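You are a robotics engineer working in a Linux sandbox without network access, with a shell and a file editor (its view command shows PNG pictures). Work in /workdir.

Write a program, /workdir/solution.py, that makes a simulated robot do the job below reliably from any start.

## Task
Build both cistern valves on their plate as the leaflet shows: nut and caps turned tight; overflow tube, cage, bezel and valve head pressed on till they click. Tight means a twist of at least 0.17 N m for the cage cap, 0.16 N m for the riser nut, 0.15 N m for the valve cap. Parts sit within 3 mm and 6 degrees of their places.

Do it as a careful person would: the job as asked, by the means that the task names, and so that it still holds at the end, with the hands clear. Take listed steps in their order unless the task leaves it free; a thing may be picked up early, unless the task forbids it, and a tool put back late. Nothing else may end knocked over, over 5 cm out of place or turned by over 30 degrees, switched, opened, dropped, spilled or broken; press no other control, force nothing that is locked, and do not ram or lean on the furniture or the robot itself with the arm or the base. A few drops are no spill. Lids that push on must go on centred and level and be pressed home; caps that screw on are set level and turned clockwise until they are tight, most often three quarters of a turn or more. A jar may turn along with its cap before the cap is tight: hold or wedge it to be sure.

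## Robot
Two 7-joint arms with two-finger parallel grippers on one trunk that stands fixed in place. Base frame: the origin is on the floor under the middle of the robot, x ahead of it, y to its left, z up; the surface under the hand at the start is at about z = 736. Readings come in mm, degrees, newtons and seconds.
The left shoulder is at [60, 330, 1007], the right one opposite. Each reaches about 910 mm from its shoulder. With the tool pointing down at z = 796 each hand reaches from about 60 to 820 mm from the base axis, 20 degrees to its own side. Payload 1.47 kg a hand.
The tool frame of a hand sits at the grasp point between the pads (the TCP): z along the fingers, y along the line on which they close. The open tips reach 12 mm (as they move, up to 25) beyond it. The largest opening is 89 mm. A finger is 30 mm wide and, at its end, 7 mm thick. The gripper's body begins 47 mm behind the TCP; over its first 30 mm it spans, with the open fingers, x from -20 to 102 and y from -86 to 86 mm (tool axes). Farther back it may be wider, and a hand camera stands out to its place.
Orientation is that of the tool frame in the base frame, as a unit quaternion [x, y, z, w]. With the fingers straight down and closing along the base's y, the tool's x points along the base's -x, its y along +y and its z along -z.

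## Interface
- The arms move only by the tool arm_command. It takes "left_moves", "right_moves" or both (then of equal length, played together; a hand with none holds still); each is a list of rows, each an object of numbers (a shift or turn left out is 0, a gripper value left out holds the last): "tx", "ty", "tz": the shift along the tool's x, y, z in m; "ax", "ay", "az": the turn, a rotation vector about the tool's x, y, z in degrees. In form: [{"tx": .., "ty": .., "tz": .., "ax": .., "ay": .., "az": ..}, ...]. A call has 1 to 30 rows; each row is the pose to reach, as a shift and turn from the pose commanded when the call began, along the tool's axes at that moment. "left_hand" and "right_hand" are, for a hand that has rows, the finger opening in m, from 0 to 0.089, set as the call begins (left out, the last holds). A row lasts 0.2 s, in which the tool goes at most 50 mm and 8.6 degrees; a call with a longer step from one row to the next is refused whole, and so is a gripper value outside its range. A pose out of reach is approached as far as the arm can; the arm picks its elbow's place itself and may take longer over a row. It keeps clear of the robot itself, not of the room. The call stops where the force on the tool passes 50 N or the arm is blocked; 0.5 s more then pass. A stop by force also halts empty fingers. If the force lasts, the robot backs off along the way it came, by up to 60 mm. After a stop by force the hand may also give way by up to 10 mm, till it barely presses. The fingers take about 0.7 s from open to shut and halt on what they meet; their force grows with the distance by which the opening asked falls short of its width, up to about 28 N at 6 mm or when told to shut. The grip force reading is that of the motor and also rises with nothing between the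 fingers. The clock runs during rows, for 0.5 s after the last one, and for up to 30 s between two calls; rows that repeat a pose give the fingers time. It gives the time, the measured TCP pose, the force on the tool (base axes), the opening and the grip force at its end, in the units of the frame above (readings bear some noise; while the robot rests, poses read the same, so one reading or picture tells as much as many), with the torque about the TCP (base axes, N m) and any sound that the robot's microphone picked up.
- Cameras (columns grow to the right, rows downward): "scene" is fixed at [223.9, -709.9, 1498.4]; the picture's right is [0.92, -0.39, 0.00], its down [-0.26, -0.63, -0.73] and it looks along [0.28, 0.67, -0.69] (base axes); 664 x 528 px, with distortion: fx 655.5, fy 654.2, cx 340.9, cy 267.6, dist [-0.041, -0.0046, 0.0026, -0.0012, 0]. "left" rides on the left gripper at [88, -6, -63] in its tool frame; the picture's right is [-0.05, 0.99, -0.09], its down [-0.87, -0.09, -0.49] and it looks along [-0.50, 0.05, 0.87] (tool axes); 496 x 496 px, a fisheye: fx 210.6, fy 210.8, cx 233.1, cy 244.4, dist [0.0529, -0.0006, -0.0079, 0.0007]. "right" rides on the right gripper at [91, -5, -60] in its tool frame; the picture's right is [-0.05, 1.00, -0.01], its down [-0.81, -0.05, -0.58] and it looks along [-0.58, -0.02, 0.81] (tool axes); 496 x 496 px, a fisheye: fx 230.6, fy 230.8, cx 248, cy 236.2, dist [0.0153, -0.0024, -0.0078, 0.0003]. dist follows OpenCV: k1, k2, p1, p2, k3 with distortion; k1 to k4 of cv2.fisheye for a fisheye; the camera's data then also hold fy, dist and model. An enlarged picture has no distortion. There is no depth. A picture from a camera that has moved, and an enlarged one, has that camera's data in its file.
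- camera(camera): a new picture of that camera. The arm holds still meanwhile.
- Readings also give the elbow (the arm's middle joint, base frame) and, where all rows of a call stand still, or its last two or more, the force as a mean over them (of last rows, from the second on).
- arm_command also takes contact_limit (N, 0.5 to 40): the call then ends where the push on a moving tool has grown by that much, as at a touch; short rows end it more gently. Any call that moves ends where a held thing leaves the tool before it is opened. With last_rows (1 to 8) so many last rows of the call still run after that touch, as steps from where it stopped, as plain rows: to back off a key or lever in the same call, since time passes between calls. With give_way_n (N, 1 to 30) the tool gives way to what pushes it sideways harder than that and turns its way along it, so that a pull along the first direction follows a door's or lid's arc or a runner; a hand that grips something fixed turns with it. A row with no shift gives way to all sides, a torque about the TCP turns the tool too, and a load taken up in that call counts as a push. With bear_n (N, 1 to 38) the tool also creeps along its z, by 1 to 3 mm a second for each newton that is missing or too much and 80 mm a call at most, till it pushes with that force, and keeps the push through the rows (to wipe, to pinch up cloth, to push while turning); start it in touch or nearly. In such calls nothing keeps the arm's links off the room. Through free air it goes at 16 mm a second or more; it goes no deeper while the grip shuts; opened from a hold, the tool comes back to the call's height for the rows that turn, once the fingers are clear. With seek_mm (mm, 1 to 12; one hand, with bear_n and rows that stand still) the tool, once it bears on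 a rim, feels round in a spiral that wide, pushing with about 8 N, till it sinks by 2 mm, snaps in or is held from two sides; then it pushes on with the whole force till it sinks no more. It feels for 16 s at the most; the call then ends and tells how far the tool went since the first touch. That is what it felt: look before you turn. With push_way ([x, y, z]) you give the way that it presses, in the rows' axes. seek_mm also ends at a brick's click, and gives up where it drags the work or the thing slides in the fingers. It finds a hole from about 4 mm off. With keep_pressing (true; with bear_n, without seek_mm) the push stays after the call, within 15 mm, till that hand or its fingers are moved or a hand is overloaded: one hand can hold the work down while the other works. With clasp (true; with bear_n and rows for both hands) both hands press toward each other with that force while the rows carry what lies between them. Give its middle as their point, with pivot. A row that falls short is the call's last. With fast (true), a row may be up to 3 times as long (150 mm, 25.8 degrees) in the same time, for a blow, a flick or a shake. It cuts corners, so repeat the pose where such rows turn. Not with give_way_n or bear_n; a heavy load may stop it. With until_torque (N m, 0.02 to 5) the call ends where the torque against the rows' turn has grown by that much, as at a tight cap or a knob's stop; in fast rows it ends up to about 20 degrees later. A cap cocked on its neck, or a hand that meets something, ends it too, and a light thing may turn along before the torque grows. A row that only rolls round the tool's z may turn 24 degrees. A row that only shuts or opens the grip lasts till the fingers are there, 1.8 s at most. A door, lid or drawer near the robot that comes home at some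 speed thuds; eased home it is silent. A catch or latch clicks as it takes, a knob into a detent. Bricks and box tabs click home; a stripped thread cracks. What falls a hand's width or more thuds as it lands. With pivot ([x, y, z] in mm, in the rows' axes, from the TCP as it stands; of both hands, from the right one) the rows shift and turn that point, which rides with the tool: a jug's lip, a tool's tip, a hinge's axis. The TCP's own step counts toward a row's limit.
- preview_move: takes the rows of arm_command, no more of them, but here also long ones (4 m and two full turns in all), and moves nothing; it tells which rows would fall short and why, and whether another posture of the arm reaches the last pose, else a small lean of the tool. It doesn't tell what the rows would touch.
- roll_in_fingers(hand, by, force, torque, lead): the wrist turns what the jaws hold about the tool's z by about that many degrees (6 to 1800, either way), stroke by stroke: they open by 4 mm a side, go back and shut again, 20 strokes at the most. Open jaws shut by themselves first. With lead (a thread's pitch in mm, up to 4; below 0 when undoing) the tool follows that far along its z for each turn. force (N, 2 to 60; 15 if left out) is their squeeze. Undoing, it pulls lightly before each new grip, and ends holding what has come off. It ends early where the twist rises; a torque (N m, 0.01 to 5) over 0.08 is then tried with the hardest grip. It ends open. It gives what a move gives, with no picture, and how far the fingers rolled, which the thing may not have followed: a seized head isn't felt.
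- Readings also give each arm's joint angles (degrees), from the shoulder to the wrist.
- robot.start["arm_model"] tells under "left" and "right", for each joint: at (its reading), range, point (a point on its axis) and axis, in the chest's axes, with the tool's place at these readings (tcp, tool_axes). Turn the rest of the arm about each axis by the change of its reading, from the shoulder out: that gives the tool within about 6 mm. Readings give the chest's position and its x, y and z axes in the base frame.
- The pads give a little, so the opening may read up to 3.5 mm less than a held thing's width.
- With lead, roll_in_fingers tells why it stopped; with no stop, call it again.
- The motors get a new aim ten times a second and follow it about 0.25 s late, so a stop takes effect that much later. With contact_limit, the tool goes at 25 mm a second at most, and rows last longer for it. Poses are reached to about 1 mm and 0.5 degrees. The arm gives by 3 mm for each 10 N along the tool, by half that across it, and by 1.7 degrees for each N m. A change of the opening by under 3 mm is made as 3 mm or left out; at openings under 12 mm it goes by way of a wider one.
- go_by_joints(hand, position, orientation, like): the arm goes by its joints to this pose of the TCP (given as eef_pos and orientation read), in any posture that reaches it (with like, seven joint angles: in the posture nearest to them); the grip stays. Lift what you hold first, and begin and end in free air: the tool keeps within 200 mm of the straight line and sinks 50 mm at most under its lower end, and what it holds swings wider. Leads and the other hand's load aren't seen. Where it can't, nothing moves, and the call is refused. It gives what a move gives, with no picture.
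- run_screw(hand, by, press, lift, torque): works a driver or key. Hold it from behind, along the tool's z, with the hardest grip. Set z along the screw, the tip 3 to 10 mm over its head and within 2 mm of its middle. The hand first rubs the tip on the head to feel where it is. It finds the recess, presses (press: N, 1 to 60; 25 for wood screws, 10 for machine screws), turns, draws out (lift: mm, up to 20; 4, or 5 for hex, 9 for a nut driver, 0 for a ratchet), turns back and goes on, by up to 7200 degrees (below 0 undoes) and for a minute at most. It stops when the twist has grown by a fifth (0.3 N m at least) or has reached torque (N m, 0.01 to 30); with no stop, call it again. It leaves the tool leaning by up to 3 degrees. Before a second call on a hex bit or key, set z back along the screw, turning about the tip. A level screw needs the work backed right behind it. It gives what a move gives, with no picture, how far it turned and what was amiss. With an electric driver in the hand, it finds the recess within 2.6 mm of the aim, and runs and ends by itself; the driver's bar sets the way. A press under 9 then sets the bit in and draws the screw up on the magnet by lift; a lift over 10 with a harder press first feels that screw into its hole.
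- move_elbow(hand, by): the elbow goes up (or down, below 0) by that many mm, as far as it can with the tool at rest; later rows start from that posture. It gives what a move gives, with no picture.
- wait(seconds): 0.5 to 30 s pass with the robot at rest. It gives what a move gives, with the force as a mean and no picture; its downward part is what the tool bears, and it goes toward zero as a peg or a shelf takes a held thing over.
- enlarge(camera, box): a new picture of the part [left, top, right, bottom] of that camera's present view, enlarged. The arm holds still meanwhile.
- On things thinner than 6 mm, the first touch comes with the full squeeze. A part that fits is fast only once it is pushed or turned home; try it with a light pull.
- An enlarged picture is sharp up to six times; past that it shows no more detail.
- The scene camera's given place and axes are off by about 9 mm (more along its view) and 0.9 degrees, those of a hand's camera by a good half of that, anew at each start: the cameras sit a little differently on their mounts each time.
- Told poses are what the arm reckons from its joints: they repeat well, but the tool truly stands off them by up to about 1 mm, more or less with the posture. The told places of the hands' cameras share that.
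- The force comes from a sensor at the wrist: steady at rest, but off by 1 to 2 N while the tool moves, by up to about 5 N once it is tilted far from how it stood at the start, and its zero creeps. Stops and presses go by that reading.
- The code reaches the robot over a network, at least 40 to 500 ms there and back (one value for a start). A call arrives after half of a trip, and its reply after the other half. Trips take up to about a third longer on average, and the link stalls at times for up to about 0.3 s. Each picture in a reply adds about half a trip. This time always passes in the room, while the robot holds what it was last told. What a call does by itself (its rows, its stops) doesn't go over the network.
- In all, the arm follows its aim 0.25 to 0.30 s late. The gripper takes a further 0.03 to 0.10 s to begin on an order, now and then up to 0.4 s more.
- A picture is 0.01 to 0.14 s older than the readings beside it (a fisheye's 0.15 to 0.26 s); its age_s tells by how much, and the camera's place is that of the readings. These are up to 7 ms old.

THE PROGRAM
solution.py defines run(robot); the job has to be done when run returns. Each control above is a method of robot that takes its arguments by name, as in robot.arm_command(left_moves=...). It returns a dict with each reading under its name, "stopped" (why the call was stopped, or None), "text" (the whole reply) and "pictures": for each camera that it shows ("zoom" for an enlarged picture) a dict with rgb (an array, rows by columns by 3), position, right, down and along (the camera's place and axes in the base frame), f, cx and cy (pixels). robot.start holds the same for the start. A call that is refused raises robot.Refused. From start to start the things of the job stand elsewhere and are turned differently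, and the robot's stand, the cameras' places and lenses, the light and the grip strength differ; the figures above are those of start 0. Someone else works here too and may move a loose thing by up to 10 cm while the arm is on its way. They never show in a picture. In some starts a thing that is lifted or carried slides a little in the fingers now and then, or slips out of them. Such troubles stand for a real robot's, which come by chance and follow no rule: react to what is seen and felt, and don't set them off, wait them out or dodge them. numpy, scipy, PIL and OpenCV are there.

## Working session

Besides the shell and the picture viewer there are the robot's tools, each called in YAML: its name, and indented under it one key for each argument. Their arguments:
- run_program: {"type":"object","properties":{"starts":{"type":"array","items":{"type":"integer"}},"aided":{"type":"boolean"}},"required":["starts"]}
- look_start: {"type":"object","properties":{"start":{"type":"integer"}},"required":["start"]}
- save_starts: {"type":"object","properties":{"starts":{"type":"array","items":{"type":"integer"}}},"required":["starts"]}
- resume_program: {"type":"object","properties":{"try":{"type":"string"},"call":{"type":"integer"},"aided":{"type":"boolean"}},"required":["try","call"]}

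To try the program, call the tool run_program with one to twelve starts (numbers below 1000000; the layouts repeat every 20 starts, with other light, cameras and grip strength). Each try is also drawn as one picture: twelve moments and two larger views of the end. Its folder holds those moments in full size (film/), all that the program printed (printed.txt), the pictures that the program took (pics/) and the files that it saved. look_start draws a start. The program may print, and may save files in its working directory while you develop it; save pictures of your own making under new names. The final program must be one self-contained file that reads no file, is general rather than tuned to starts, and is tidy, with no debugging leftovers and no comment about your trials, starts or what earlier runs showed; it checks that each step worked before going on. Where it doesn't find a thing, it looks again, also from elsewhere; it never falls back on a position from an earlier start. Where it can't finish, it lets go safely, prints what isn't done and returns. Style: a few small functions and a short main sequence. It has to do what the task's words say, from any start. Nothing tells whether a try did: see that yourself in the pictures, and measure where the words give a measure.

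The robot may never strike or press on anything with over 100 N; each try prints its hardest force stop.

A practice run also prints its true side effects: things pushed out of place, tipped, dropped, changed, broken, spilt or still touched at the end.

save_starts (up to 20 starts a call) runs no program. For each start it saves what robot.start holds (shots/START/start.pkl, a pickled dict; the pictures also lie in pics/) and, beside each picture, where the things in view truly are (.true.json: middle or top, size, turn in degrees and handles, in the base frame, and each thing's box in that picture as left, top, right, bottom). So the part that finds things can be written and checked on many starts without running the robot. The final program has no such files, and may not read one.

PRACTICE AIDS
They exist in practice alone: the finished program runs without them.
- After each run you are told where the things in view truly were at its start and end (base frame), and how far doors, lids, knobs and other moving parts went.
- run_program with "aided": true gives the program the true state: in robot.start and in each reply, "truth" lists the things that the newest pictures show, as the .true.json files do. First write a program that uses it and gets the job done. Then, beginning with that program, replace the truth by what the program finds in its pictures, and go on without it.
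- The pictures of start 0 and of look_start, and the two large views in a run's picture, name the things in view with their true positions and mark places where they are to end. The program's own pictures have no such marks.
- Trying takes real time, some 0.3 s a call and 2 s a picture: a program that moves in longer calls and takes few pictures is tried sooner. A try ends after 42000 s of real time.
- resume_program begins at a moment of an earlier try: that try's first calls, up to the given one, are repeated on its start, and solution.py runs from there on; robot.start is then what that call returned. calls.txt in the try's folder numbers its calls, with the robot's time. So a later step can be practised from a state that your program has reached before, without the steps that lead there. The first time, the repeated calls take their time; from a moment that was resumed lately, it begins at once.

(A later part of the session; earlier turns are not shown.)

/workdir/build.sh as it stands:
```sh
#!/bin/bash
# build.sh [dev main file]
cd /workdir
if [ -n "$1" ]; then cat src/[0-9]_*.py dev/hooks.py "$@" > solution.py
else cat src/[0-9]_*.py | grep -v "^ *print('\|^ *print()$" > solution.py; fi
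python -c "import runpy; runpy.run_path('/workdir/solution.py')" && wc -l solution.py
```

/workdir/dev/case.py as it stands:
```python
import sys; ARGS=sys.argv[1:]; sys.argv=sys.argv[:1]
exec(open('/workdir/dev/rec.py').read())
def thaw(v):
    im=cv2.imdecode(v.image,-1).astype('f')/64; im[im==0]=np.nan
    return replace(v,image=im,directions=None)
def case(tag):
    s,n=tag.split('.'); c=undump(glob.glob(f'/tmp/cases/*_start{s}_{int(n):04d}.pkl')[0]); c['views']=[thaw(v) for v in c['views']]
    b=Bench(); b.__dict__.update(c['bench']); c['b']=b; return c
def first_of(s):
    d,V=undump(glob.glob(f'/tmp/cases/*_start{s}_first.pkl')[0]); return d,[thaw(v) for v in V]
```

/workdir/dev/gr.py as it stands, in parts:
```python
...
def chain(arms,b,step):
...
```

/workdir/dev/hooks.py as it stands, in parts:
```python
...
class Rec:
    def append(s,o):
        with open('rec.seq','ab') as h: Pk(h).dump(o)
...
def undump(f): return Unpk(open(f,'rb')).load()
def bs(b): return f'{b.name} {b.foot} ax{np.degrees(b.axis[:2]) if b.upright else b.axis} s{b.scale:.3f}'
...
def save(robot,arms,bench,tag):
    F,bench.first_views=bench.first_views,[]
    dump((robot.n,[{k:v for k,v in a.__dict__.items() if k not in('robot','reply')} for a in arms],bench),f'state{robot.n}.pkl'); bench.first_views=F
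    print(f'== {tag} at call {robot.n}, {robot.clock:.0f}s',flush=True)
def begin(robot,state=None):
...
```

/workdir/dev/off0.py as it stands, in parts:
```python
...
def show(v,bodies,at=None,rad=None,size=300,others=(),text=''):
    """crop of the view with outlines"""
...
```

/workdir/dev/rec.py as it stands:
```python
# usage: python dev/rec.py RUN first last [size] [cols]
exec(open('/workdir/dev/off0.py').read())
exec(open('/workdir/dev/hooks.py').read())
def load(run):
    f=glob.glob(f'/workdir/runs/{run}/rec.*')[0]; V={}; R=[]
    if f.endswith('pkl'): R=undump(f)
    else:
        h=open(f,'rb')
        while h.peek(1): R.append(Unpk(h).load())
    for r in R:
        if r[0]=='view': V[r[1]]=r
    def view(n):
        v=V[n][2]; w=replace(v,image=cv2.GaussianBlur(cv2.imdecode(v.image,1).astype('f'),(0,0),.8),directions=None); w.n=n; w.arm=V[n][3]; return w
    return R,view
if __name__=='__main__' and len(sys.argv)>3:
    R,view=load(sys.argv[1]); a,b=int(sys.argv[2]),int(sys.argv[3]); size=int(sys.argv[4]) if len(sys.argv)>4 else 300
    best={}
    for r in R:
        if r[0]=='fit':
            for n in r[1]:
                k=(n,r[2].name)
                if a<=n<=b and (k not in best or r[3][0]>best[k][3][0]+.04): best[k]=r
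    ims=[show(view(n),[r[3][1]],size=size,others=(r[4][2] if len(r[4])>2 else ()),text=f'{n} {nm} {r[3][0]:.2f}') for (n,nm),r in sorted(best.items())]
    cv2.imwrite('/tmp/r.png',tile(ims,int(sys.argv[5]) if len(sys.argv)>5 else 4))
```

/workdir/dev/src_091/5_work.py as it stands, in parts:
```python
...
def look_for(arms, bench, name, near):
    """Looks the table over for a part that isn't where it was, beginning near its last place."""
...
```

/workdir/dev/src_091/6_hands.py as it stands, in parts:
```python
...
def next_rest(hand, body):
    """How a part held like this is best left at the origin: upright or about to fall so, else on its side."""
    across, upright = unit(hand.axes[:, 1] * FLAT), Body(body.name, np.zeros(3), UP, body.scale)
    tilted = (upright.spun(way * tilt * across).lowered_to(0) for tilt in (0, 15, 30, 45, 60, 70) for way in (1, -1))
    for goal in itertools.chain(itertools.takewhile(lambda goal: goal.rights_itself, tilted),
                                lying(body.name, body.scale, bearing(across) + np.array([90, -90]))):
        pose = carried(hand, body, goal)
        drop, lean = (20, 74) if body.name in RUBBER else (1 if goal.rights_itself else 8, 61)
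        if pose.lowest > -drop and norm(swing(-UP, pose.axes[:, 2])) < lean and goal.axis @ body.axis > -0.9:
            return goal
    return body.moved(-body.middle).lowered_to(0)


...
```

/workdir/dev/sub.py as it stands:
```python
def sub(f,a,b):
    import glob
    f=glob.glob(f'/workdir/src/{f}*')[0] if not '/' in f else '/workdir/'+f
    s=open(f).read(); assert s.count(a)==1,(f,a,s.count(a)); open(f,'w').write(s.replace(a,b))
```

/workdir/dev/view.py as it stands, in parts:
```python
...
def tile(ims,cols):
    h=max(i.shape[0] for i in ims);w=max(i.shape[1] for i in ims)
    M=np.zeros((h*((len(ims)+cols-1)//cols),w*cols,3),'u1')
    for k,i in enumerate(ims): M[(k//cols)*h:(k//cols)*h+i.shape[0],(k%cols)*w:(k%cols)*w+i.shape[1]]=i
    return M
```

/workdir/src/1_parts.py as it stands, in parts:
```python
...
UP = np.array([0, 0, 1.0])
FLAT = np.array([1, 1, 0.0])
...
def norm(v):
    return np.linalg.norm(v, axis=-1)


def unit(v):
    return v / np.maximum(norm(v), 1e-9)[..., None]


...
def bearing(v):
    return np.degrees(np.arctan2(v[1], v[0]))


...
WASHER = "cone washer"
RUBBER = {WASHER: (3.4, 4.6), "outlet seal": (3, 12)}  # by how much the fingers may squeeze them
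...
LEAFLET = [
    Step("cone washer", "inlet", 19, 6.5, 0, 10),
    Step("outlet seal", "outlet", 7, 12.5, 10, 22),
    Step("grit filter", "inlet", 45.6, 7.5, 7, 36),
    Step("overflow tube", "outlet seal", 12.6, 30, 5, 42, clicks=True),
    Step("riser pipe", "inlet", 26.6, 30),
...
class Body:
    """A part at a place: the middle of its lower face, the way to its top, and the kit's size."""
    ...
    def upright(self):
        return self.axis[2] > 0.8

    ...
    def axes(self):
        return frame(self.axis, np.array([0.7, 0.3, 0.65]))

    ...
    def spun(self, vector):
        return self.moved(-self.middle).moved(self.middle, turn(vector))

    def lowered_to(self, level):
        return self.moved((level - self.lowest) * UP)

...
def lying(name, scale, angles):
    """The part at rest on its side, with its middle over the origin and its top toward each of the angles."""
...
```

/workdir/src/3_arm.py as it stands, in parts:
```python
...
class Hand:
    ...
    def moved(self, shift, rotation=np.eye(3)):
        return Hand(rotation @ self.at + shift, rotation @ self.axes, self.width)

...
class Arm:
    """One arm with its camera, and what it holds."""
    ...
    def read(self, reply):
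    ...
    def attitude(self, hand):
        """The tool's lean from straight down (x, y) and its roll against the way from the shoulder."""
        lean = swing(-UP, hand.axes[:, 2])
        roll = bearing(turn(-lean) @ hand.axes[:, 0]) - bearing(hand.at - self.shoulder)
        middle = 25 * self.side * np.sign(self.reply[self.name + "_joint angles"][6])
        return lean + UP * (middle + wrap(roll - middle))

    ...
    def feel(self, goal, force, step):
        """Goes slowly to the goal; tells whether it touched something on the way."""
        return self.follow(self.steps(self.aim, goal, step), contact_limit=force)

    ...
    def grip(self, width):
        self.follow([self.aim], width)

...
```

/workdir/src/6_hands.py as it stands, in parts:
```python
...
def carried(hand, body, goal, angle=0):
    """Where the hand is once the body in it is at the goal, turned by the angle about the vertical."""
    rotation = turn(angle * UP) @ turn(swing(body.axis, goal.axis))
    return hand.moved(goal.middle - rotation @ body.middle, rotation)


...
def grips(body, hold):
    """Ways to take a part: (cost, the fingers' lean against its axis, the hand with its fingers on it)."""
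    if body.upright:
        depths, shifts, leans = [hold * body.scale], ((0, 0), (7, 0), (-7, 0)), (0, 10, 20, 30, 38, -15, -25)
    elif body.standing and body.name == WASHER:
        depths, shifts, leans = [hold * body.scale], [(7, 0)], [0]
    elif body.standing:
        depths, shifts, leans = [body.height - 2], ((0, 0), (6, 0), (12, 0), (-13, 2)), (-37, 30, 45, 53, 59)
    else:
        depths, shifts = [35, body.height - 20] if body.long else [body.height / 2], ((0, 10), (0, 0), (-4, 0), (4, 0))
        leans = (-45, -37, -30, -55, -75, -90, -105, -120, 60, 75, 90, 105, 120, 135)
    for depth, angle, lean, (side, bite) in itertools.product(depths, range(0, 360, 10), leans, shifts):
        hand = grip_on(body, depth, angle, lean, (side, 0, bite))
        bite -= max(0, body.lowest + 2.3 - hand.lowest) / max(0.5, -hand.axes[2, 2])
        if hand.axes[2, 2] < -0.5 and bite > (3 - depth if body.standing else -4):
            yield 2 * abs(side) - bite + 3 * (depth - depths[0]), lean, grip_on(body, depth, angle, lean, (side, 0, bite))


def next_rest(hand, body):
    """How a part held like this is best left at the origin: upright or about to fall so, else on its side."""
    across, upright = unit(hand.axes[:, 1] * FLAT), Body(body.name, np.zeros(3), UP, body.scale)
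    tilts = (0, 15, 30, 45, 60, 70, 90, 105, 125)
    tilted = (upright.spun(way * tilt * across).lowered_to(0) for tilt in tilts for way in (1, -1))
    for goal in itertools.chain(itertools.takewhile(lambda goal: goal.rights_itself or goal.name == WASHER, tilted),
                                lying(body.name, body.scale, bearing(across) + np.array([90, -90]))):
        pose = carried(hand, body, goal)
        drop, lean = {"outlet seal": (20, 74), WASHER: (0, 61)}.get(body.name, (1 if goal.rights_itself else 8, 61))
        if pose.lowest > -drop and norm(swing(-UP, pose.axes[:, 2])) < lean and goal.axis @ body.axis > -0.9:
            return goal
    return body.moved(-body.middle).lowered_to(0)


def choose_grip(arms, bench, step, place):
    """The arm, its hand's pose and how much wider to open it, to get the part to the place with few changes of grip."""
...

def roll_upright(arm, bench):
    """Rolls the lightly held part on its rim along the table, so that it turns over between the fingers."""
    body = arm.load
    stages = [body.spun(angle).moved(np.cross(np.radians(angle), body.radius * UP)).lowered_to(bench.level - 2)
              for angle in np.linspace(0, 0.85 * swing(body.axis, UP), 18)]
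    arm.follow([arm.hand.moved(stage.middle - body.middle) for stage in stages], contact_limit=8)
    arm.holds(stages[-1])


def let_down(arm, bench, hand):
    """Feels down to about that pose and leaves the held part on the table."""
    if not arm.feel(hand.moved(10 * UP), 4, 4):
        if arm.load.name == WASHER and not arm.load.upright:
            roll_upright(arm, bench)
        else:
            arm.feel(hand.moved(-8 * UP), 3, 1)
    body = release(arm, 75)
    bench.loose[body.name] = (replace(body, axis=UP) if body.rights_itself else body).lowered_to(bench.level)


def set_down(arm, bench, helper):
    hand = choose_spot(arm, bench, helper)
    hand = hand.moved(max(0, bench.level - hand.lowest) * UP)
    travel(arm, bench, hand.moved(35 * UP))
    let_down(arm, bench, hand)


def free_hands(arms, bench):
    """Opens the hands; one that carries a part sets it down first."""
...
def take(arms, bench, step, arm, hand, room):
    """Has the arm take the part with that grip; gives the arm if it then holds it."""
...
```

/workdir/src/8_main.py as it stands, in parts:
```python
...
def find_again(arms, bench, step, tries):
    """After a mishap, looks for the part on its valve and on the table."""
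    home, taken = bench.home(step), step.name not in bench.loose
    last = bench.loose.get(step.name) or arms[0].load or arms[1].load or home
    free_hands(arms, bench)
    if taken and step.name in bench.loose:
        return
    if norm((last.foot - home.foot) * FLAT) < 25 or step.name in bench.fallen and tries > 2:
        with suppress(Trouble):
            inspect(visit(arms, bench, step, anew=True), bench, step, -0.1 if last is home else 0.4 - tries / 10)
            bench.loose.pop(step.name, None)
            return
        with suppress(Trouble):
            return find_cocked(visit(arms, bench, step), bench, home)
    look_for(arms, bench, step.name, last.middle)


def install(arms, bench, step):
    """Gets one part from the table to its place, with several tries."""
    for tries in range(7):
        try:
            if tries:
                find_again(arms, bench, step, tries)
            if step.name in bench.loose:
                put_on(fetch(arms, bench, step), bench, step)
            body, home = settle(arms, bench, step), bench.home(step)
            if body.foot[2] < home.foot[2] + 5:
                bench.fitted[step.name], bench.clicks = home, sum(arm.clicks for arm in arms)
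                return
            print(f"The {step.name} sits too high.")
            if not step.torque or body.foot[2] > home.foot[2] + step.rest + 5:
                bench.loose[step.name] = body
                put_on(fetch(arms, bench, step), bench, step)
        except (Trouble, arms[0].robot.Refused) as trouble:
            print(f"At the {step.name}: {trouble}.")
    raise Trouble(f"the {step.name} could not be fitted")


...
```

run_program:
  starts: [138,140]
  aided: true

```text
start 138: the program ran to its end; ended at 536 s after 332 calls; force stops 0; side effects: none; picture: runs/094_start138/film.png
truly, at the start (base frame, mm): outlet seal middle [748.0, -300.0, 746.0], turned -73.0 degrees; half flush float middle [759.0, 353.0, 750.0], turned -103.0 degrees; float spacer middle [513.0, 415.0, 745.0], turned 160.0 degrees; full flush float middle [381.0, -271.0, 745.0], turned -21.0 degrees; ring button middle [588.0, 376.0, 749.0], turned -23.0 degrees; centre button middle [389.0, 449.0, 750.0], turned -102.0 degrees; cone washer middle [675.0, -87.0, 740.0], turned 53.0 degrees; grit filter middle [409.0, -181.0, 748.0], turned -98.0 degrees; riser pipe middle [610.0, -195.0, 785.0], turned -42.0 degrees; float stop middle [417.0, 315.0, 743.0], turned -104.0 degrees; fill float middle [633.0, -11.0, 758.0], turned -29.0 degrees; diaphragm middle [629.0, 443.0, 744.0], turned -173.0 degrees; overflow tube middle [439.0, 69.0, 754.0], turned -171.0 degrees; valve cage middle [506.0, 315.0, 772.0], turned 76.0 degrees; cage cap middle [347.0, -91.0, 749.0], turned -101.0 degrees; button bezel middle [671.0, 88.0, 752.0], turned -118.0 degrees
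truly, at the end (base frame, mm): outlet seal middle [748.0, -300.0, 746.0], turned -73.0 degrees; half flush float middle [759.0, 353.0, 750.0], turned -103.0 degrees; float spacer middle [513.0, 415.0, 745.0], turned 160.0 degrees; full flush float middle [381.0, -271.0, 745.0], turned -21.0 degrees; ring button middle [588.0, 376.0, 749.0], turned -23.0 degrees; centre button middle [389.0, 449.0, 750.0], turned -102.0 degrees; cone washer middle [509.0, -403.0, 740.0], turned 168.0 degrees; grit filter middle [409.0, -181.0, 748.0], turned -98.0 degrees; riser pipe middle [609.0, -194.0, 785.0], turned -43.0 degrees; float stop middle [417.0, 315.0, 743.0], turned -104.0 degrees; fill float middle [633.0, -11.0, 758.0], turned -29.0 degrees; diaphragm middle [629.0, 443.0, 744.0], turned -173.0 degrees; overflow tube middle [439.0, 69.0, 754.0], turned -171.0 degrees; valve cage middle [506.0, 315.0, 772.0], turned 76.0 degrees; cage cap middle [347.0, -91.0, 749.0], turned -101.0 degrees; button bezel middle [671.0, 88.0, 752.0], turned -118.0 degrees

start 140: the program ran to its end; ended at 499 s after 322 calls; force stops 0; side effects: none; picture: runs/094_start140/film.png
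truly, at the start (base frame, mm): outlet seal middle [352.0, 148.0, 744.0], turned 122.0 degrees; half flush float middle [620.0, -9.0, 748.0], turned 7.0 degrees; float spacer middle [576.0, 354.0, 744.0], turned 172.0 degrees; full flush float middle [394.0, -223.0, 744.0], turned 60.0 degrees; ring button middle [315.0, 52.0, 747.0], turned 123.0 degrees; centre button middle [301.0, -100.0, 749.0], turned 153.0 degrees; cone washer middle [451.0, -97.0, 740.0], turned 16.0 degrees; grit filter middle [359.0, -292.0, 746.0], turned -150.0 degrees; riser pipe middle [523.0, -166.0, 780.0], turned 109.0 degrees; float stop middle [584.0, -221.0, 743.0], turned 152.0 degrees; fill float middle [654.0, -328.0, 756.0], turned 61.0 degrees; diaphragm middle [510.0, -295.0, 744.0], turned -111.0 degrees; overflow tube middle [595.0, 94.0, 752.0], turned -25.0 degrees; valve cage middle [611.0, 493.0, 768.0], turned 26.0 degrees; cage cap middle [636.0, 87.0, 748.0], turned 171.0 degrees; button bezel middle [498.0, 220.0, 750.0], turned -41.0 degrees
truly, at the end (base frame, mm): outlet seal middle [352.0, 148.0, 744.0], turned 122.0 degrees; half flush float middle [620.0, -9.0, 748.0], turned 7.0 degrees; float spacer middle [576.0, 354.0, 744.0], turned 172.0 degrees; full flush float middle [394.0, -223.0, 744.0], turned 60.0 degrees; ring button middle [315.0, 52.0, 747.0], turned 123.0 degrees; centre button middle [301.0, -100.0, 749.0], turned 153.0 degrees; cone washer middle [544.0, -402.0, 740.0], turned -62.0 degrees; grit filter middle [359.0, -292.0, 746.0], turned -150.0 degrees; riser pipe middle [523.0, -166.0, 780.0], turned 109.0 degrees; float stop middle [584.0, -221.0, 743.0], turned 152.0 degrees; fill float middle [654.0, -328.0, 756.0], turned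 61.0 degrees; diaphragm middle [510.0, -295.0, 744.0], turned -111.0 degrees; overflow tube middle [595.0, 94.0, 752.0], turned -25.0 degrees; valve cage middle [611.0, 493.0, 768.0], turned 26.0 degrees; cage cap middle [636.0, 87.0, 748.0], turned 171.0 degrees; button bezel middle [498.0, 220.0, 750.0], turned -41.0 degrees
```

```bash
cd /workdir; for d in runs/094*; do grep "^ROLL\|^RES\|^At\|replan\|Error\|spot\|^ grip" $d/printed.txt | cut -c1-200 ; done
```

```text
 grip right [674.61 -86.78 766.77] [ 0.    0.   68.41] w 30.8 22 cone washer
 spot [ 592.2  -351.67  766.22] [ -42.18   35.24 -127.63]
ROLL ([580.0, -367.0, 761.0], 55) ([595.0, -349.0, 751.0], 52) [ 598.83 -344.32  745.99] 26.7 2.3 [0.1 0.2 2. ] -0.39156479615041917
RES to180 ([589.0, -357.0, 740.0], 0) [ 599.67 -343.33  743.25]
 grip right [ 599.67 -343.33  766.13] [0.   0.   1.41] w 30.8 22 cone washer
 spot [ 570.4  -378.33  766.86] [ -34.79   42.41 -135.02]
ROLL ([555.0, -390.0, 760.0], 55) ([572.0, -376.0, 751.0], 53) [ 577.29 -371.51  746.  ] 26.0 2.8 [ 0.3 -0.1  2.7] -0.40969613171318997
RES to180 ([564.0, -382.0, 740.0], 0) [ 578.29 -370.67  743.25]
 grip right [ 578.29 -370.67  766.13] [0.   0.   4.49] w 30.8 22 cone washer
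At the cone washer did not come along
 grip right [ 564.43 -381.88  767.05] [ -0.    -0.   -34.13] w 30.8 22 cone washer
 spot [ 570.73 -401.88  766.97] [ -35.64   42.12 -131.8 ]
ROLL ([556.0, -415.0, 760.0], 55) ([573.0, -400.0, 751.0], 52) [ 577.64 -395.68  745.99] 27.2 1.7 [-0.9  0.3  3.4] -0.42768506823233565
RES to180 ([566.0, -407.0, 740.0], 0) [ 578.64 -394.85  743.25]
 grip right [ 578.64 -394.85  766.13] [  0.    -0.   -32.87] w 30.8 22 cone washer
 spot [ 528.67 -395.17  766.68] [-54.21 -10.05 -71.77]
ROLL ([532.0, -415.0, 761.0], 55) ([529.0, -392.0, 751.0], 51) [ 527.28 -385.86  745.99] 27.2 2.8 [-0.2 -0.2  0. ] -0.3553712541179266
RES to180 ([531.0, -402.0, 740.0], 0) [ 527.06 -384.58  743.25]
 grip right [ 527.06 -384.58  766.13] [ 0.   -0.   -3.33] w 30.8 22 cone washer
At the cone washer is not where it was
 grip right [ 531.69 -401.79  766.66] [-0.   -0.   38.65] w 30.8 22 cone washer
 spot [ 508.33 -395.28  766.61] [-55.05   0.   -81.73]
ROLL ([508.0, -414.0, 760.0], 55) ([509.0, -394.0, 750.0], 48) [ 508.2  -385.1   745.99] 26.5 2.9 [-0.2  0.2  0.7] -0.11568356821851467
RES to180 ([509.0, -403.0, 740.0], 0) [ 508.2  -383.8   743.25]
 grip right [ 508.2  -383.8   766.13] [ 0.    0.   36.84] w 30.8 22 cone washer
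At the cone washer is not where it was
 grip right [450.69 -97.79 768.38] [-0.   -0.   49.27] w 27.8 22 cone washer
 spot [ 508.2  -413.9   768.27] [ 0.41 -0.05 10.62]
ROLL ([508.0, -414.0, 750.0], 0) ([474.0, -398.0, 745.0], 0) [ 474.57 -398.09  747.94] 24.2 2.1 [-0.1  0.  -0.2] 6.594072631444305
RES to180 ([474.0, -398.0, 740.0], 0) [ 473.08 -397.38  744.04]
 grip right [ 473.08 -397.38  767.49] [ 0.   -0.   -0.74] w 27.8 22 cone washer
 spot [ 507.81 -443.08  767.05] [-55.18  -0.5  -75.33]
ROLL ([507.0, -463.0, 759.0], 55) ([507.0, -444.0, 750.0], 54) [ 507.7  -436.69  746.32] 24.2 2.2 [-0.9  0.7 -1.4] 0.09828252913519009
RES to180 ([507.0, -454.0, 740.0], 0) [ 507.69 -435.52  744.04]
 grip right [ 507.69 -435.52  767.49] [0.   0.   3.26] w 27.8 22 cone washer
At the cone washer is not where it was
 grip right [ 508.37 -454.37  767.47] [ -0.   -0.  -34.5] w 27.8 22 cone washer
 spot [ 508.06 -442.43  767.82] [-54.59  -0.03 -75.87]
ROLL ([507.0, -461.0, 760.0], 55) ([507.0, -441.0, 750.0], 53) [ 507.53 -436.33  746.31] 24.2 2.2 [-0.9  0.7 -2.1] 0.005686491698043028
RES to180 ([506.0, -452.0, 740.0], 0) [ 507.53 -435.16  744.04]
 grip right [ 507.53 -435.16  767.49] [  0.    -0.   -36.78] w 27.8 22 cone washer
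 spot [ 533.01 -437.55  763.27] [ 0.07  0.09 42.76]
ROLL ([532.0, -437.0, 747.0], 0) ([532.0, -438.0, 740.0], 0) [ 556.64 -410.06  747.94] 24.2 1.9 [-0.2 -0.1 -0.2] -0.13650149400575629
RES to180 ([532.0, -438.0, 740.0], 0) [ 557.74 -408.84  744.04]
 grip right [ 557.74 -408.84  767.49] [ 0. -0. -1.] w 27.8 22 cone washer
At the cone washer is not where it was
 grip right [ 535.21 -440.02  772.3 ] [-11.31  11.22 -90.22] w 27.8 22 cone washer
replan
 grip right [ 534.33 -437.23  773.95] [ -0.     0.   -37.26] w 27.8 22 cone washer
 spot [ 532.03 -438.04  767.49] [ 0.03 -0.11  2.84]
ROLL ([532.0, -438.0, 750.0], 0) ([544.0, -403.0, 745.0], 0) [ 544.2  -402.47  747.94] 24.2 2.1 [ 0.2  0.1 -0.5] 6.112905691167612
RES to180 ([544.0, -402.0, 740.0], 0) [ 544.74 -400.91  744.04]
```

```bash
cd /workdir; grep -n "LOAD cone" -B1 runs/091_start140/printed.txt | grep "fit loc" | cut -c1-60 | head -5; python dev/rec.py 091_start140 174 200 400 3; python - <<'E'
import sys; sys.argv=sys.argv[:1]
exec(open('/workdir/dev/rec.py').read())
for run in ('091_start140','091_start138'):
  R,view=load(run); last=None
  for r in R:
    if r[0]=='view' and 140<r[1]<420:
        t=[ (x['centre'],x.get('tilt')) for x in r[4] or [] if x['name']=='cone washer']
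        if t!=last and t: print(r[1],t,end=';')
        last=t or last
  print()
E
```

```text
37-  fit loc [143] 0.82 cone washer [452.04 -97.99 769.8 ] a
43-  fit loc [147] 0.03 cone washer [442.37 -84.78 841.71] a
58-  fit loc [181] 0.81 cone washer [ 470.78 -104.39  778.01
87-  fit loc [230] 0.83 cone washer [ 468.35 -460.59  777.72
122-  fit loc [281] 0.83 cone washer [ 480.74 -465.36  778.2
143 [([452.0, -97.0, 769.0], 0)];147 [([471.0, -104.0, 740.0], 180)];181 [([471.0, -105.0, 769.0], 180)];195 [([468.0, -461.0, 740.0], 180)];230 [([467.0, -461.0, 769.0], 180)];241 [([480.0, -465.0, 740.0], 180)];281 [([479.0, -465.0, 770.0], 180)];291 [([464.0, -470.0, 740.0], 180)];324 [([463.0, -470.0, 770.0], 180)];334 [([481.0, -466.0, 740.0], 180)];369 [([481.0, -465.0, 769.0], 180)];379 [([480.0, -466.0, 740.0], 180)];414 [([480.0, -466.0, 770.0], 180)];
146 [([674.0, -87.0, 770.0], 0)];150 [([475.0, -59.0, 749.0], 133)];187 [([422.0, -115.0, 740.0], 180)];221 [([422.0, -115.0, 770.0], 180)];231 [([552.0, -414.0, 740.0], 180)];263 [([607.0, -450.0, 740.0], 180)];307 [([626.0, -461.0, 771.0], 180)];317 [([537.0, -399.0, 752.0], 90)];350 [([536.0, -400.0, 781.0], 90)];359 [([533.0, -390.0, 740.0], 0)];378 [([533.0, -390.0, 770.0], 0)];381 [([472.0, -66.0, 856.0], 0)];384 [([543.0, -25.0, 832.0], 0)];
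```

View /tmp/r.png

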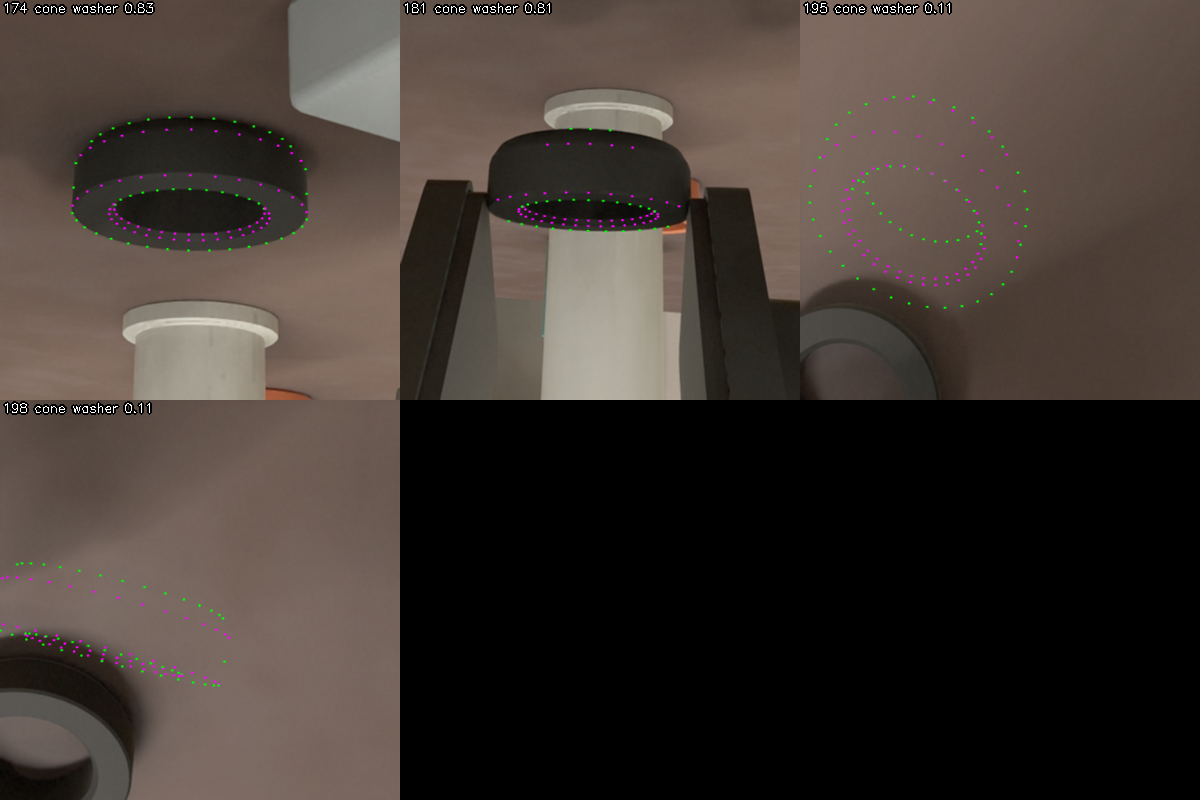

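```bash
cd /workdir; python - <<'E'
exec(open('/workdir/dev/sub.py').read())
sub('6_','''    elif body.standing and body.name == WASHER:
        depths, shifts, leans = [hold * body.scale], [(7, 0)], [0]
''','')
sub('6_','''    tilts = (0, 15, 30, 45, 60, 70, 90, 105, 125)
    tilted = (upright.spun(way * tilt * across).lowered_to(0) for tilt in tilts for way in (1, -1))
    for goal in itertools.chain(itertools.takewhile(lambda goal: goal.rights_itself or goal.name == WASHER, tilted),
                                lying(body.name, body.scale, bearing(across) + np.array([90, -90]))):
        pose = carried(hand, body, goal)
        drop, lean = {"outlet seal": (20, 74), WASHER: (0, 61)}.get(body.name, (1 if goal.rights_itself else 8, 61))
''','''    tilted = (upright.spun(way * tilt * across).lowered_to(0) for tilt in (0, 15, 30, 45, 60, 70) for way in (1, -1))
    for goal in itertools.chain(itertools.takewhile(lambda goal: goal.rights_itself, tilted),
                                lying(body.name, body.scale, bearing(across) + np.array([90, -90]))):
        pose = carried(hand, body, goal)
        drop, lean = (20, 74) if body.name in RUBBER else (1 if goal.rights_itself else 8, 61)
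''')
s=open('src/6_hands.py').read()
a=s.index('def roll_upright'); b=s.index('def let_down'); open('src/6_hands.py','w').write(s[:a]+s[b:])
sub('6_','''        if arm.load.name == WASHER and not arm.load.upright:
            roll_upright(arm, bench)
        else:
            arm.feel(hand.moved(-8 * UP), 3, 1)
''','''        arm.feel(hand.moved(-8 * UP), 3, 1)
''')
E
cat > dev/m_r.py <<'E'
# practice harness: turns the washer over and back, many times
def run(robot):
    try:
        robot,arms,bench=begin(robot); robot.quiet=True
        step=LEAFLET[0]; save(robot,arms,bench,'roll')
        def T(arm):
            r=robot.camera(camera=arm.name)
            x=next((x for x in r['truth'] if x['name']==step.name),None) or next(x for x in robot.camera(camera='scene')['truth'] if x['name']==step.name)
            return np.array(x['centre']),x.get('tilt'),x.get('yaw')
        V={}
        _rel=release
        def rel(arm,rise):
            out=[T(arm)]
            if V.get('drag'):
                ax=unit(arm.hand.axes[:,2]*FLAT)
            if V.get('staged'):
                for k in range(2): arm.grip(arm.hand.width+3); out.append((arm.hand.width,T(arm)))
            r=_rel(arm,rise); out.append(T(arm)); print('REL',V,out,arm.attitude(arm.hand)); return r
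        globals()['release']=rel
        arm=take(arms,bench,step,*choose_grip(arms,bench,step,bench.loose[step.name].top)); set_down(arm,bench,arm)
        off=(bench.loose[step.name].foot-T(arm)[0])*FLAT
        for rep in range(12):
          try:
            V.update(deep=(1.7,1.7,0)[rep%3],staged=(0,1,1)[rep%3])
            p,t,y=T(arm); V['from']=t
            if t not in (0,180):
                bench.fallen.add(step.name); bench.loose.pop(step.name,None); look_for(arms,bench,step.name,p); V['deep']=0
            else:
                bench.fallen.clear(); bench.loose[step.name]=Body(step.name,p+off,-UP,bench.scale).lowered_to(bench.level)
            a,hand,room=choose_grip([arm],bench,step,bench.loose[step.name].top)
            if not take(arms,bench,step,arm,hand.moved(-V['deep']*UP),room): print('replan'); continue
            set_down(arm,bench,arm)
          except Trouble as t:
            print('At',t); free_hands(arms,bench); bench.loose.pop(step.name,None)
    except Exception:
        traceback.print_exc(file=sys.stdout)
    print(' '*4000)
E
./build.sh dev/m_r.py
```

```text
1942 solution.py
```

run_program:
  starts: [138,140]
  aided: true

```text
start 138: the program ran to its end; ended at 419 s after 286 calls; force stops 0; side effects: the hand isn't clear of fill washer; picture: runs/095_start138/film.png
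truly, at the start (base frame, mm): outlet seal middle [748.0, -300.0, 746.0], turned -73.0 degrees; half flush float middle [759.0, 353.0, 750.0], turned -103.0 degrees; float spacer middle [513.0, 415.0, 745.0], turned 160.0 degrees; full flush float middle [381.0, -271.0, 745.0], turned -21.0 degrees; ring button middle [588.0, 376.0, 749.0], turned -23.0 degrees; centre button middle [389.0, 449.0, 750.0], turned -102.0 degrees; cone washer middle [675.0, -87.0, 740.0], turned 53.0 degrees; grit filter middle [409.0, -181.0, 748.0], turned -98.0 degrees; riser pipe middle [610.0, -195.0, 785.0], turned -42.0 degrees; float stop middle [417.0, 315.0, 743.0], turned -104.0 degrees; fill float middle [633.0, -11.0, 758.0], turned -29.0 degrees; diaphragm middle [629.0, 443.0, 744.0], turned -173.0 degrees; overflow tube middle [439.0, 69.0, 754.0], turned -171.0 degrees; valve cage middle [506.0, 315.0, 772.0], turned 76.0 degrees; cage cap middle [347.0, -91.0, 749.0], turned -101.0 degrees; button bezel middle [671.0, 88.0, 752.0], turned -118.0 degrees
truly, at the end (base frame, mm):

start 140: the program ran to its end; ended at 298 s after 200 calls; force stops 0; side effects: the hand isn't clear of fill washer; picture: runs/095_start140/film.png
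truly, at the start (base frame, mm): outlet seal middle [352.0, 148.0, 744.0], turned 122.0 degrees; half flush float middle [620.0, -9.0, 748.0], turned 7.0 degrees; float spacer middle [576.0, 354.0, 744.0], turned 172.0 degrees; full flush float middle [394.0, -223.0, 744.0], turned 60.0 degrees; ring button middle [315.0, 52.0, 747.0], turned 123.0 degrees; centre button middle [301.0, -100.0, 749.0], turned 153.0 degrees; cone washer middle [451.0, -97.0, 740.0], turned 16.0 degrees; grit filter middle [359.0, -292.0, 746.0], turned -150.0 degrees; riser pipe middle [523.0, -166.0, 780.0], turned 109.0 degrees; float stop middle [584.0, -221.0, 743.0], turned 152.0 degrees; fill float middle [654.0, -328.0, 756.0], turned 61.0 degrees; diaphragm middle [510.0, -295.0, 744.0], turned -111.0 degrees; overflow tube middle [595.0, 94.0, 752.0], turned -25.0 degrees; valve cage middle [611.0, 493.0, 768.0], turned 26.0 degrees; cage cap middle [636.0, 87.0, 748.0], turned 171.0 degrees; button bezel middle [498.0, 220.0, 750.0], turned -41.0 degrees
truly, at the end (base frame, mm):
```

```bash
cd /workdir; for d in runs/095*; do grep "^REL\|^At\|replan\|Error\|TOUCH" $d/printed.txt | sed 's/array//g; s/  */ /g' | cut -c1-250 ; done
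```

```text
 TOUCH cone washer right 0.20 table -0.00
REL {} [(([ 580., -319., 741.]), 0, 111.0), (([ 581., -319., 740.]), 0, 110.0)] [-0. -0.11 -1.6 ]
At the cone washer is not where it was
 TOUCH cone washer right 0.26 table 8.13
REL {'deep': 1.7, 'staged': 1, 'from': 0} [(([ 531., -413., 769.]), 110, 108.0), (30.0, (([ 536., -429., 740.]), 180, 101.0)), (33.2, (([ 536., -429., 740.]), 180, 101.0)), (([ 536., -429., 740.]), 180, 101.0)] [ 69.25 24.43 129.05]
 TOUCH cone washer right -0.77 table 7.73
REL {'deep': 0, 'staged': 1, 'from': 180} [(([ 508., -438., 767.]), 70, 168.0), (30.0, (([ 502., -416., 740.]), 180, -121.0)), (32.8, (([ 502., -416., 740.]), 180, -121.0)), (([ 502., -416., 740.]), 180, -121.0)] [ 71.47 12.34 124.13]
 TOUCH cone washer right 0.44 table 8.13
REL {'deep': 1.7, 'staged': 0, 'from': 180} [(([ 508., -438., 767.]), 70, 26.0), (([ 516., -450., 740.]), 0, 44.0)] [ 68.84 24.77 132.45]
 TOUCH cone washer right 0.35 table 8.03
 TOUCH cone washer right 0.10 table 0.39
REL {} [(([ 532., -414., 740.]), 0, -63.0), (([ 532., -414., 740.]), 0, -63.0)] [ 0.24 0.09 -0.34]
 TOUCH cone washer right 1.02 table 7.29
REL {'deep': 1.7, 'staged': 0, 'from': 0} [(([ 483., -485., 768.]), 110, -9.0), (([ 491., -496., 740.]), 180, 15.0)] [ 68.94 24.35 138.1 ]
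 TOUCH cone washer right -0.91 table 7.29
```

```bash
cd /workdir; tail -n 12 runs/095_start140/printed.txt | cut -c1-150 | grep -v "^ *$" | tail -3; python - <<'E'
exec(open('/workdir/dev/sub.py').read())
sub('6_','''        bite -= max(0, body.lowest + 2.3 - hand.lowest)''','''        bite -= max(0, body.lowest + clearance - hand.lowest)''')
sub('6_','''    for depth, angle, lean, (side, bite) in''','''    clearance = 0.6 if body.name == WASHER and not body.upright else 2.3  # from a shallow grip the washer would spring out
    for depth, angle, lean, (side, bite) in''')
s=open('dev/m_r.py').read()
s=s.replace("or next(x for x in robot.camera(camera='scene')['truth'] if x['name']==step.name)","or next((x for x in robot.camera(camera='scene')['truth'] if x['name']==step.name),{'centre':[0,0,0]})")
s=s.replace("deep=(1.7,1.7,0)[rep%3],staged=(0,1,1)[rep%3]","deep=0,staged=0").replace("out=[T(arm)]","out=[arm.load.middle]").replace("range(12)","range(10)")
s=s.replace("            set_down(arm,bench,arm)\n          except","            set_down(arm,bench,arm); print('REL exp',bench.loose[step.name].middle)\n          except")
open('dev/m_r.py','w').write(s)
E
./build.sh dev/m_r.py
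```

```text
    x=next((x for x in r['truth'] if x['name']==step.name),None) or next(x for x in robot.camera(camera='scene')['truth'] if x['name']==step.name)
                                                                    ~~~~^^^^^^^^^^^^^^^^^^^^^^^^^^^^^^^^^^^^^^^^^^^^^^^^^^^^^^^^^^^^^^^^^^^^^^^^^^
StopIteration
1943 solution.py
```

run_program:
  starts: [138,139]
  aided: true

```text
start 138: the program ran to its end; ended at 727 s after 474 calls; force stops 0; side effects: none; picture: runs/096_start138/film.png
truly, at the start (base frame, mm): outlet seal middle [748.0, -300.0, 746.0], turned -73.0 degrees; half flush float middle [759.0, 353.0, 750.0], turned -103.0 degrees; float spacer middle [513.0, 415.0, 745.0], turned 160.0 degrees; full flush float middle [381.0, -271.0, 745.0], turned -21.0 degrees; ring button middle [588.0, 376.0, 749.0], turned -23.0 degrees; centre button middle [389.0, 449.0, 750.0], turned -102.0 degrees; cone washer middle [675.0, -87.0, 740.0], turned 53.0 degrees; grit filter middle [409.0, -181.0, 748.0], turned -98.0 degrees; riser pipe middle [610.0, -195.0, 785.0], turned -42.0 degrees; float stop middle [417.0, 315.0, 743.0], turned -104.0 degrees; fill float middle [633.0, -11.0, 758.0], turned -29.0 degrees; diaphragm middle [629.0, 443.0, 744.0], turned -173.0 degrees; overflow tube middle [439.0, 69.0, 754.0], turned -171.0 degrees; valve cage middle [506.0, 315.0, 772.0], turned 76.0 degrees; cage cap middle [347.0, -91.0, 749.0], turned -101.0 degrees; button bezel middle [671.0, 88.0, 752.0], turned -118.0 degrees
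truly, at the end (base frame, mm):

start 139: the program ran to its end; ended at 795 s after 465 calls; force stops 0; side effects: none; picture: runs/096_start139/film.png
truly, at the start (base frame, mm): outlet seal middle [519.0, -384.0, 756.0], turned 39.0 degrees; half flush float middle [410.0, 368.0, 760.0], turned -173.0 degrees; float spacer middle [587.0, -292.0, 756.0], turned 140.0 degrees; full flush float middle [311.0, 397.0, 756.0], turned -23.0 degrees; ring button middle [417.0, -150.0, 759.0], turned 87.0 degrees; centre button middle [327.0, -159.0, 760.0], turned 0.0 degrees; cone washer middle [403.0, 69.0, 752.0], turned 158.0 degrees; grit filter middle [566.0, 48.0, 758.0], turned 110.0 degrees; riser pipe middle [557.0, 113.0, 791.0], turned -151.0 degrees; float stop middle [327.0, 143.0, 754.0], turned 4.0 degrees; fill float middle [356.0, -38.0, 767.0], turned 137.0 degrees; diaphragm middle [393.0, 470.0, 755.0], turned 66.0 degrees; overflow tube middle [474.0, 229.0, 768.0], turned 103.0 degrees; valve cage middle [291.0, 533.0, 780.0], turned -157.0 degrees; cage cap middle [610.0, 358.0, 759.0], turned 164.0 degrees; button bezel middle [645.0, -175.0, 762.0], turned -41.0 degrees
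truly, at the end (base frame, mm): outlet seal middle [519.0, -384.0, 756.0], turned 39.0 degrees; half flush float middle [410.0, 368.0, 760.0], turned -173.0 degrees; float spacer middle [587.0, -292.0, 756.0], turned 140.0 degrees; full flush float middle [311.0, 397.0, 756.0], turned -23.0 degrees; ring button middle [417.0, -150.0, 759.0], turned 87.0 degrees; centre button middle [327.0, -159.0, 760.0], turned 0.0 degrees; cone washer middle [470.0, 676.0, 751.0], turned 126.0 degrees; grit filter middle [566.0, 48.0, 758.0], turned 110.0 degrees; riser pipe middle [557.0, 113.0, 791.0], turned -151.0 degrees; float stop middle [327.0, 143.0, 754.0], turned 4.0 degrees; fill float middle [356.0, -38.0, 767.0], turned 137.0 degrees; diaphragm middle [393.0, 470.0, 755.0], turned 66.0 degrees; overflow tube middle [474.0, 229.0, 768.0], turned 103.0 degrees; valve cage middle [291.0, 533.0, 780.0], turned -157.0 degrees; cage cap middle [610.0, 358.0, 759.0], turned 164.0 degrees; button bezel middle [645.0, -175.0, 762.0], turned -41.0 degrees
```

```bash
cd /workdir; for d in runs/096*; do grep "^REL\|^At\|replan\|Error" $d/printed.txt | sed "s/array//g; s/  */ /g; s/'deep': 0, 'staged': 0, //" | cut -c1-250 ; done
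```

```text
REL {} [([ 579.76, -318.11, 741.86]), (([ 579., -318., 740.]), 0, -45.0)] [-0.23 -0.46 -1.76]
At the cone washer is not where it was
REL {'from': 0} [([ 555.93, -437.55, 771.6 ]), (([ 557., -452., 740.]), 180, -55.0)] [ 71.91 12.43 121.47]
REL exp [ 556.58 -441.31 743.23]
REL {'from': 180} [([ 508.03, -437.21, 772.29]), (([ 511., -454., 740.]), 0, -90.0)] [ 71.84 11.75 122.99]
REL exp [ 508.67 -440.97 743.23]
REL {'from': 0} [([ 508.04, -438.43, 772.01]), (([ 506., -454., 740.]), 180, -21.0)] [ 71.98 12.5 123.91]
REL exp [ 508.72 -442.18 743.23]
REL {'from': 180} [([ 508.01, -438.05, 772.73]), (([ 515., -453., 740.]), 0, -57.0)] [ 71.91 12.85 123.59]
REL exp [ 508.66 -441.8 743.23]
REL {'from': 0} [([ 507.96, -437.71, 772.1 ]), (([0, 0, 0]), None, None)] [ 68.38 24.81 132.95]
REL exp [ 509.29 -441.28 743.23]
REL {'from': None} [([ 508.23, -437.79, 772.59]), (([ 512., -454., 740.]), 0, -44.0)] [ 72.04 12.51 123.18]
REL exp [ 508.87 -441.54 743.23]
REL {'from': 0} [([ 508.56, -438.12, 771.9 ]), (([0, 0, 0]), None, None)] [ 68.38 25.1 132.28]
REL exp [ 509.86 -441.71 743.23]
REL {'from': None} [([ 507.59, -437.89, 773.04]), (([ 511., -455., 740.]), 0, -59.0)] [ 72. 12.59 123.49]
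REL exp [ 508.26 -441.64 743.23]
REL {'from': 0} [([ 508.17, -438.24, 772.29]), (([0, 0, 0]), None, None)] [ 68.39 25.46 132.93]
REL exp [ 509.48 -441.82 743.23]
REL {} [([580.03, 593.88, 741.78]), (([580., 595., 752.]), 0, -177.0)] [ 0.06 -0.34 -7.04]
REL {'from': 0} [([483.79, 642.16, 772.11]), (([0, 0, 0]), None, None)] [-46.64 -55.59 -86.84]
REL exp [481.17 644.36 744.06]
REL {'from': None} [([484.25, 666.34, 773.28]), (([474., 679., 752.]), 0, 177.0)] [-55.66 -46.71 -98.32]
REL exp [482.05 668.96 744.06]
REL {'from': 0} [([483.85, 665.83, 773.11]), (([470., 679., 751.]), 180, 63.0)] [-46.71 -55.88 -88.76]
REL exp [481.23 668.03 744.06]
REL {'from': 180} [([459.92, 666.16, 772.49]), (([482., 668., 751.]), 180, -23.0)] [-46.76 -55.9 -90.55]
REL exp [457.29 668.35 744.06]
REL {'from': 180} [([484.43, 666.56, 772.85]), (([469., 675., 752.]), 0, 159.0)] [-46.7 -55.87 -88.61]
REL exp [481.81 668.75 744.06]
REL {'from': 0} [([483.79, 642. , 762.77]), (([496., 628., 751.]), 180, -97.0)] [45.83 26.28 92.94]
REL exp [485.61 638.85 744.06]
REL {'from': 180} [([508.41, 665.71, 772.89]), (([499., 679., 752.]), 0, -39.0)] [-56.06 -46.43 -97.26]
REL exp [506.24 668.34 744.06]
REL {'from': 0} [([508.01, 666.05, 773.85]), (([500., 680., 751.]), 180, 113.0)] [-55.89 -47.19 -96.51]
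REL exp [505.81 668.66 744.06]
REL {'from': 180} [([508.12, 666.19, 773.32]), (([502., 681., 752.]), 0, -19.0)] [-55.79 -47.05 -97.04]
REL exp [505.94 668.81 744.06]
REL {'from': 0} [([483.41, 666.21, 773.35]), (([470., 676., 751.]), 180, 126.0)] [-55.91 -46.4 -99.23]
REL exp [481.23 668.84 744.06]
```

```bash
cd /workdir; python - <<'E'
exec(open('/workdir/dev/sub.py').read())
sub('6_','''    bench.loose[body.name] = (replace(body, axis=UP) if body.rights_itself else body).lowered_to(bench.level)
''','''    if body.rights_itself:
        body = replace(body, axis=UP).moved(unit(body.axis * FLAT) * body.radius * (body.axis[2] - 1))
    bench.loose[body.name] = body.lowered_to(bench.level)
''')
sub('8_','''-0.1 if last is home else 0.4 - tries / 10)''','''-0.1 if last is home else max(-0.1, 0.4 - tries / 10))''')
sub('8_','''range(7)''','''range(10)''')
E
cat dev/state.py; cat > /tmp/g.py <<'E'
exec(open('/workdir/dev/case.py').read())
n,ds,bench=undump('/workdir/runs/091_start139/state729.pkl'); arms=[]
for d in ds:
    a=Arm.__new__(Arm); a.__dict__.update(d); a.reply={a.name+'_joint angles':[0,0,0,0,0,0,1]}; arms.append(a)
c=case('139.758'); b=c['got'][0]; bench.loose[b.name]=b; step=LEAFLET[4]
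t=time.time(); g=choose_grip(arms,bench,step,b.top); print(time.time()-t,bs(b))
if g: print(g[0].name,g[1].at,g[0].attitude(g[1]),g[1].width,g[2],bs(next_rest(g[1],b)))
P=bench.clutter; P=P[norm((P-b.middle)*FLAT)<90]; print(len(P),P[P[:,2]>bench.level+14][:,0].min(), np.unique(P[:,2].round())[:20])
for o in bench.loose.values():
    if norm(o.middle-b.middle)<150: print(bs(o))
v=c['views'][0]; cv2.imwrite('/tmp/m.png',tile([show(v,[b],b.middle,170,500) for v in c['views'][:2]],2))
E
python /tmp/g.py
```

```text
exec(open('/workdir/dev/rec.py').read())
import sys
def state(run,n):
    n,ds,bench=undump(f'/workdir/runs/{run}/state{n}.pkl'); arms=[]; bench.__dict__={**Bench().__dict__,**bench.__dict__}
    for d in ds:
        a=Arm.__new__(Arm); a.__dict__.update(d); a.reply={a.name+'_joint angles':[0]*7}; arms.append(a)
    return arms,bench
9.881506204605103 riser pipe [548.49 259.38 755.07] ax[ 1.   -0.02 -0.04] s0.961
268 644.5 [744. 751. 753. 755. 762. 766. 773. 776. 784. 787. 794. 798. 805. 809. 820. 830. 841.]
cage cap [611.45 357.18 740.69] ax[-0. -0.] s0.961
riser pipe [548.49 259.38 755.07] ax[ 1.   -0.02 -0.04] s0.961
overflow tube [508.2  329.64 740.43] ax[0. 0.] s0.961
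```

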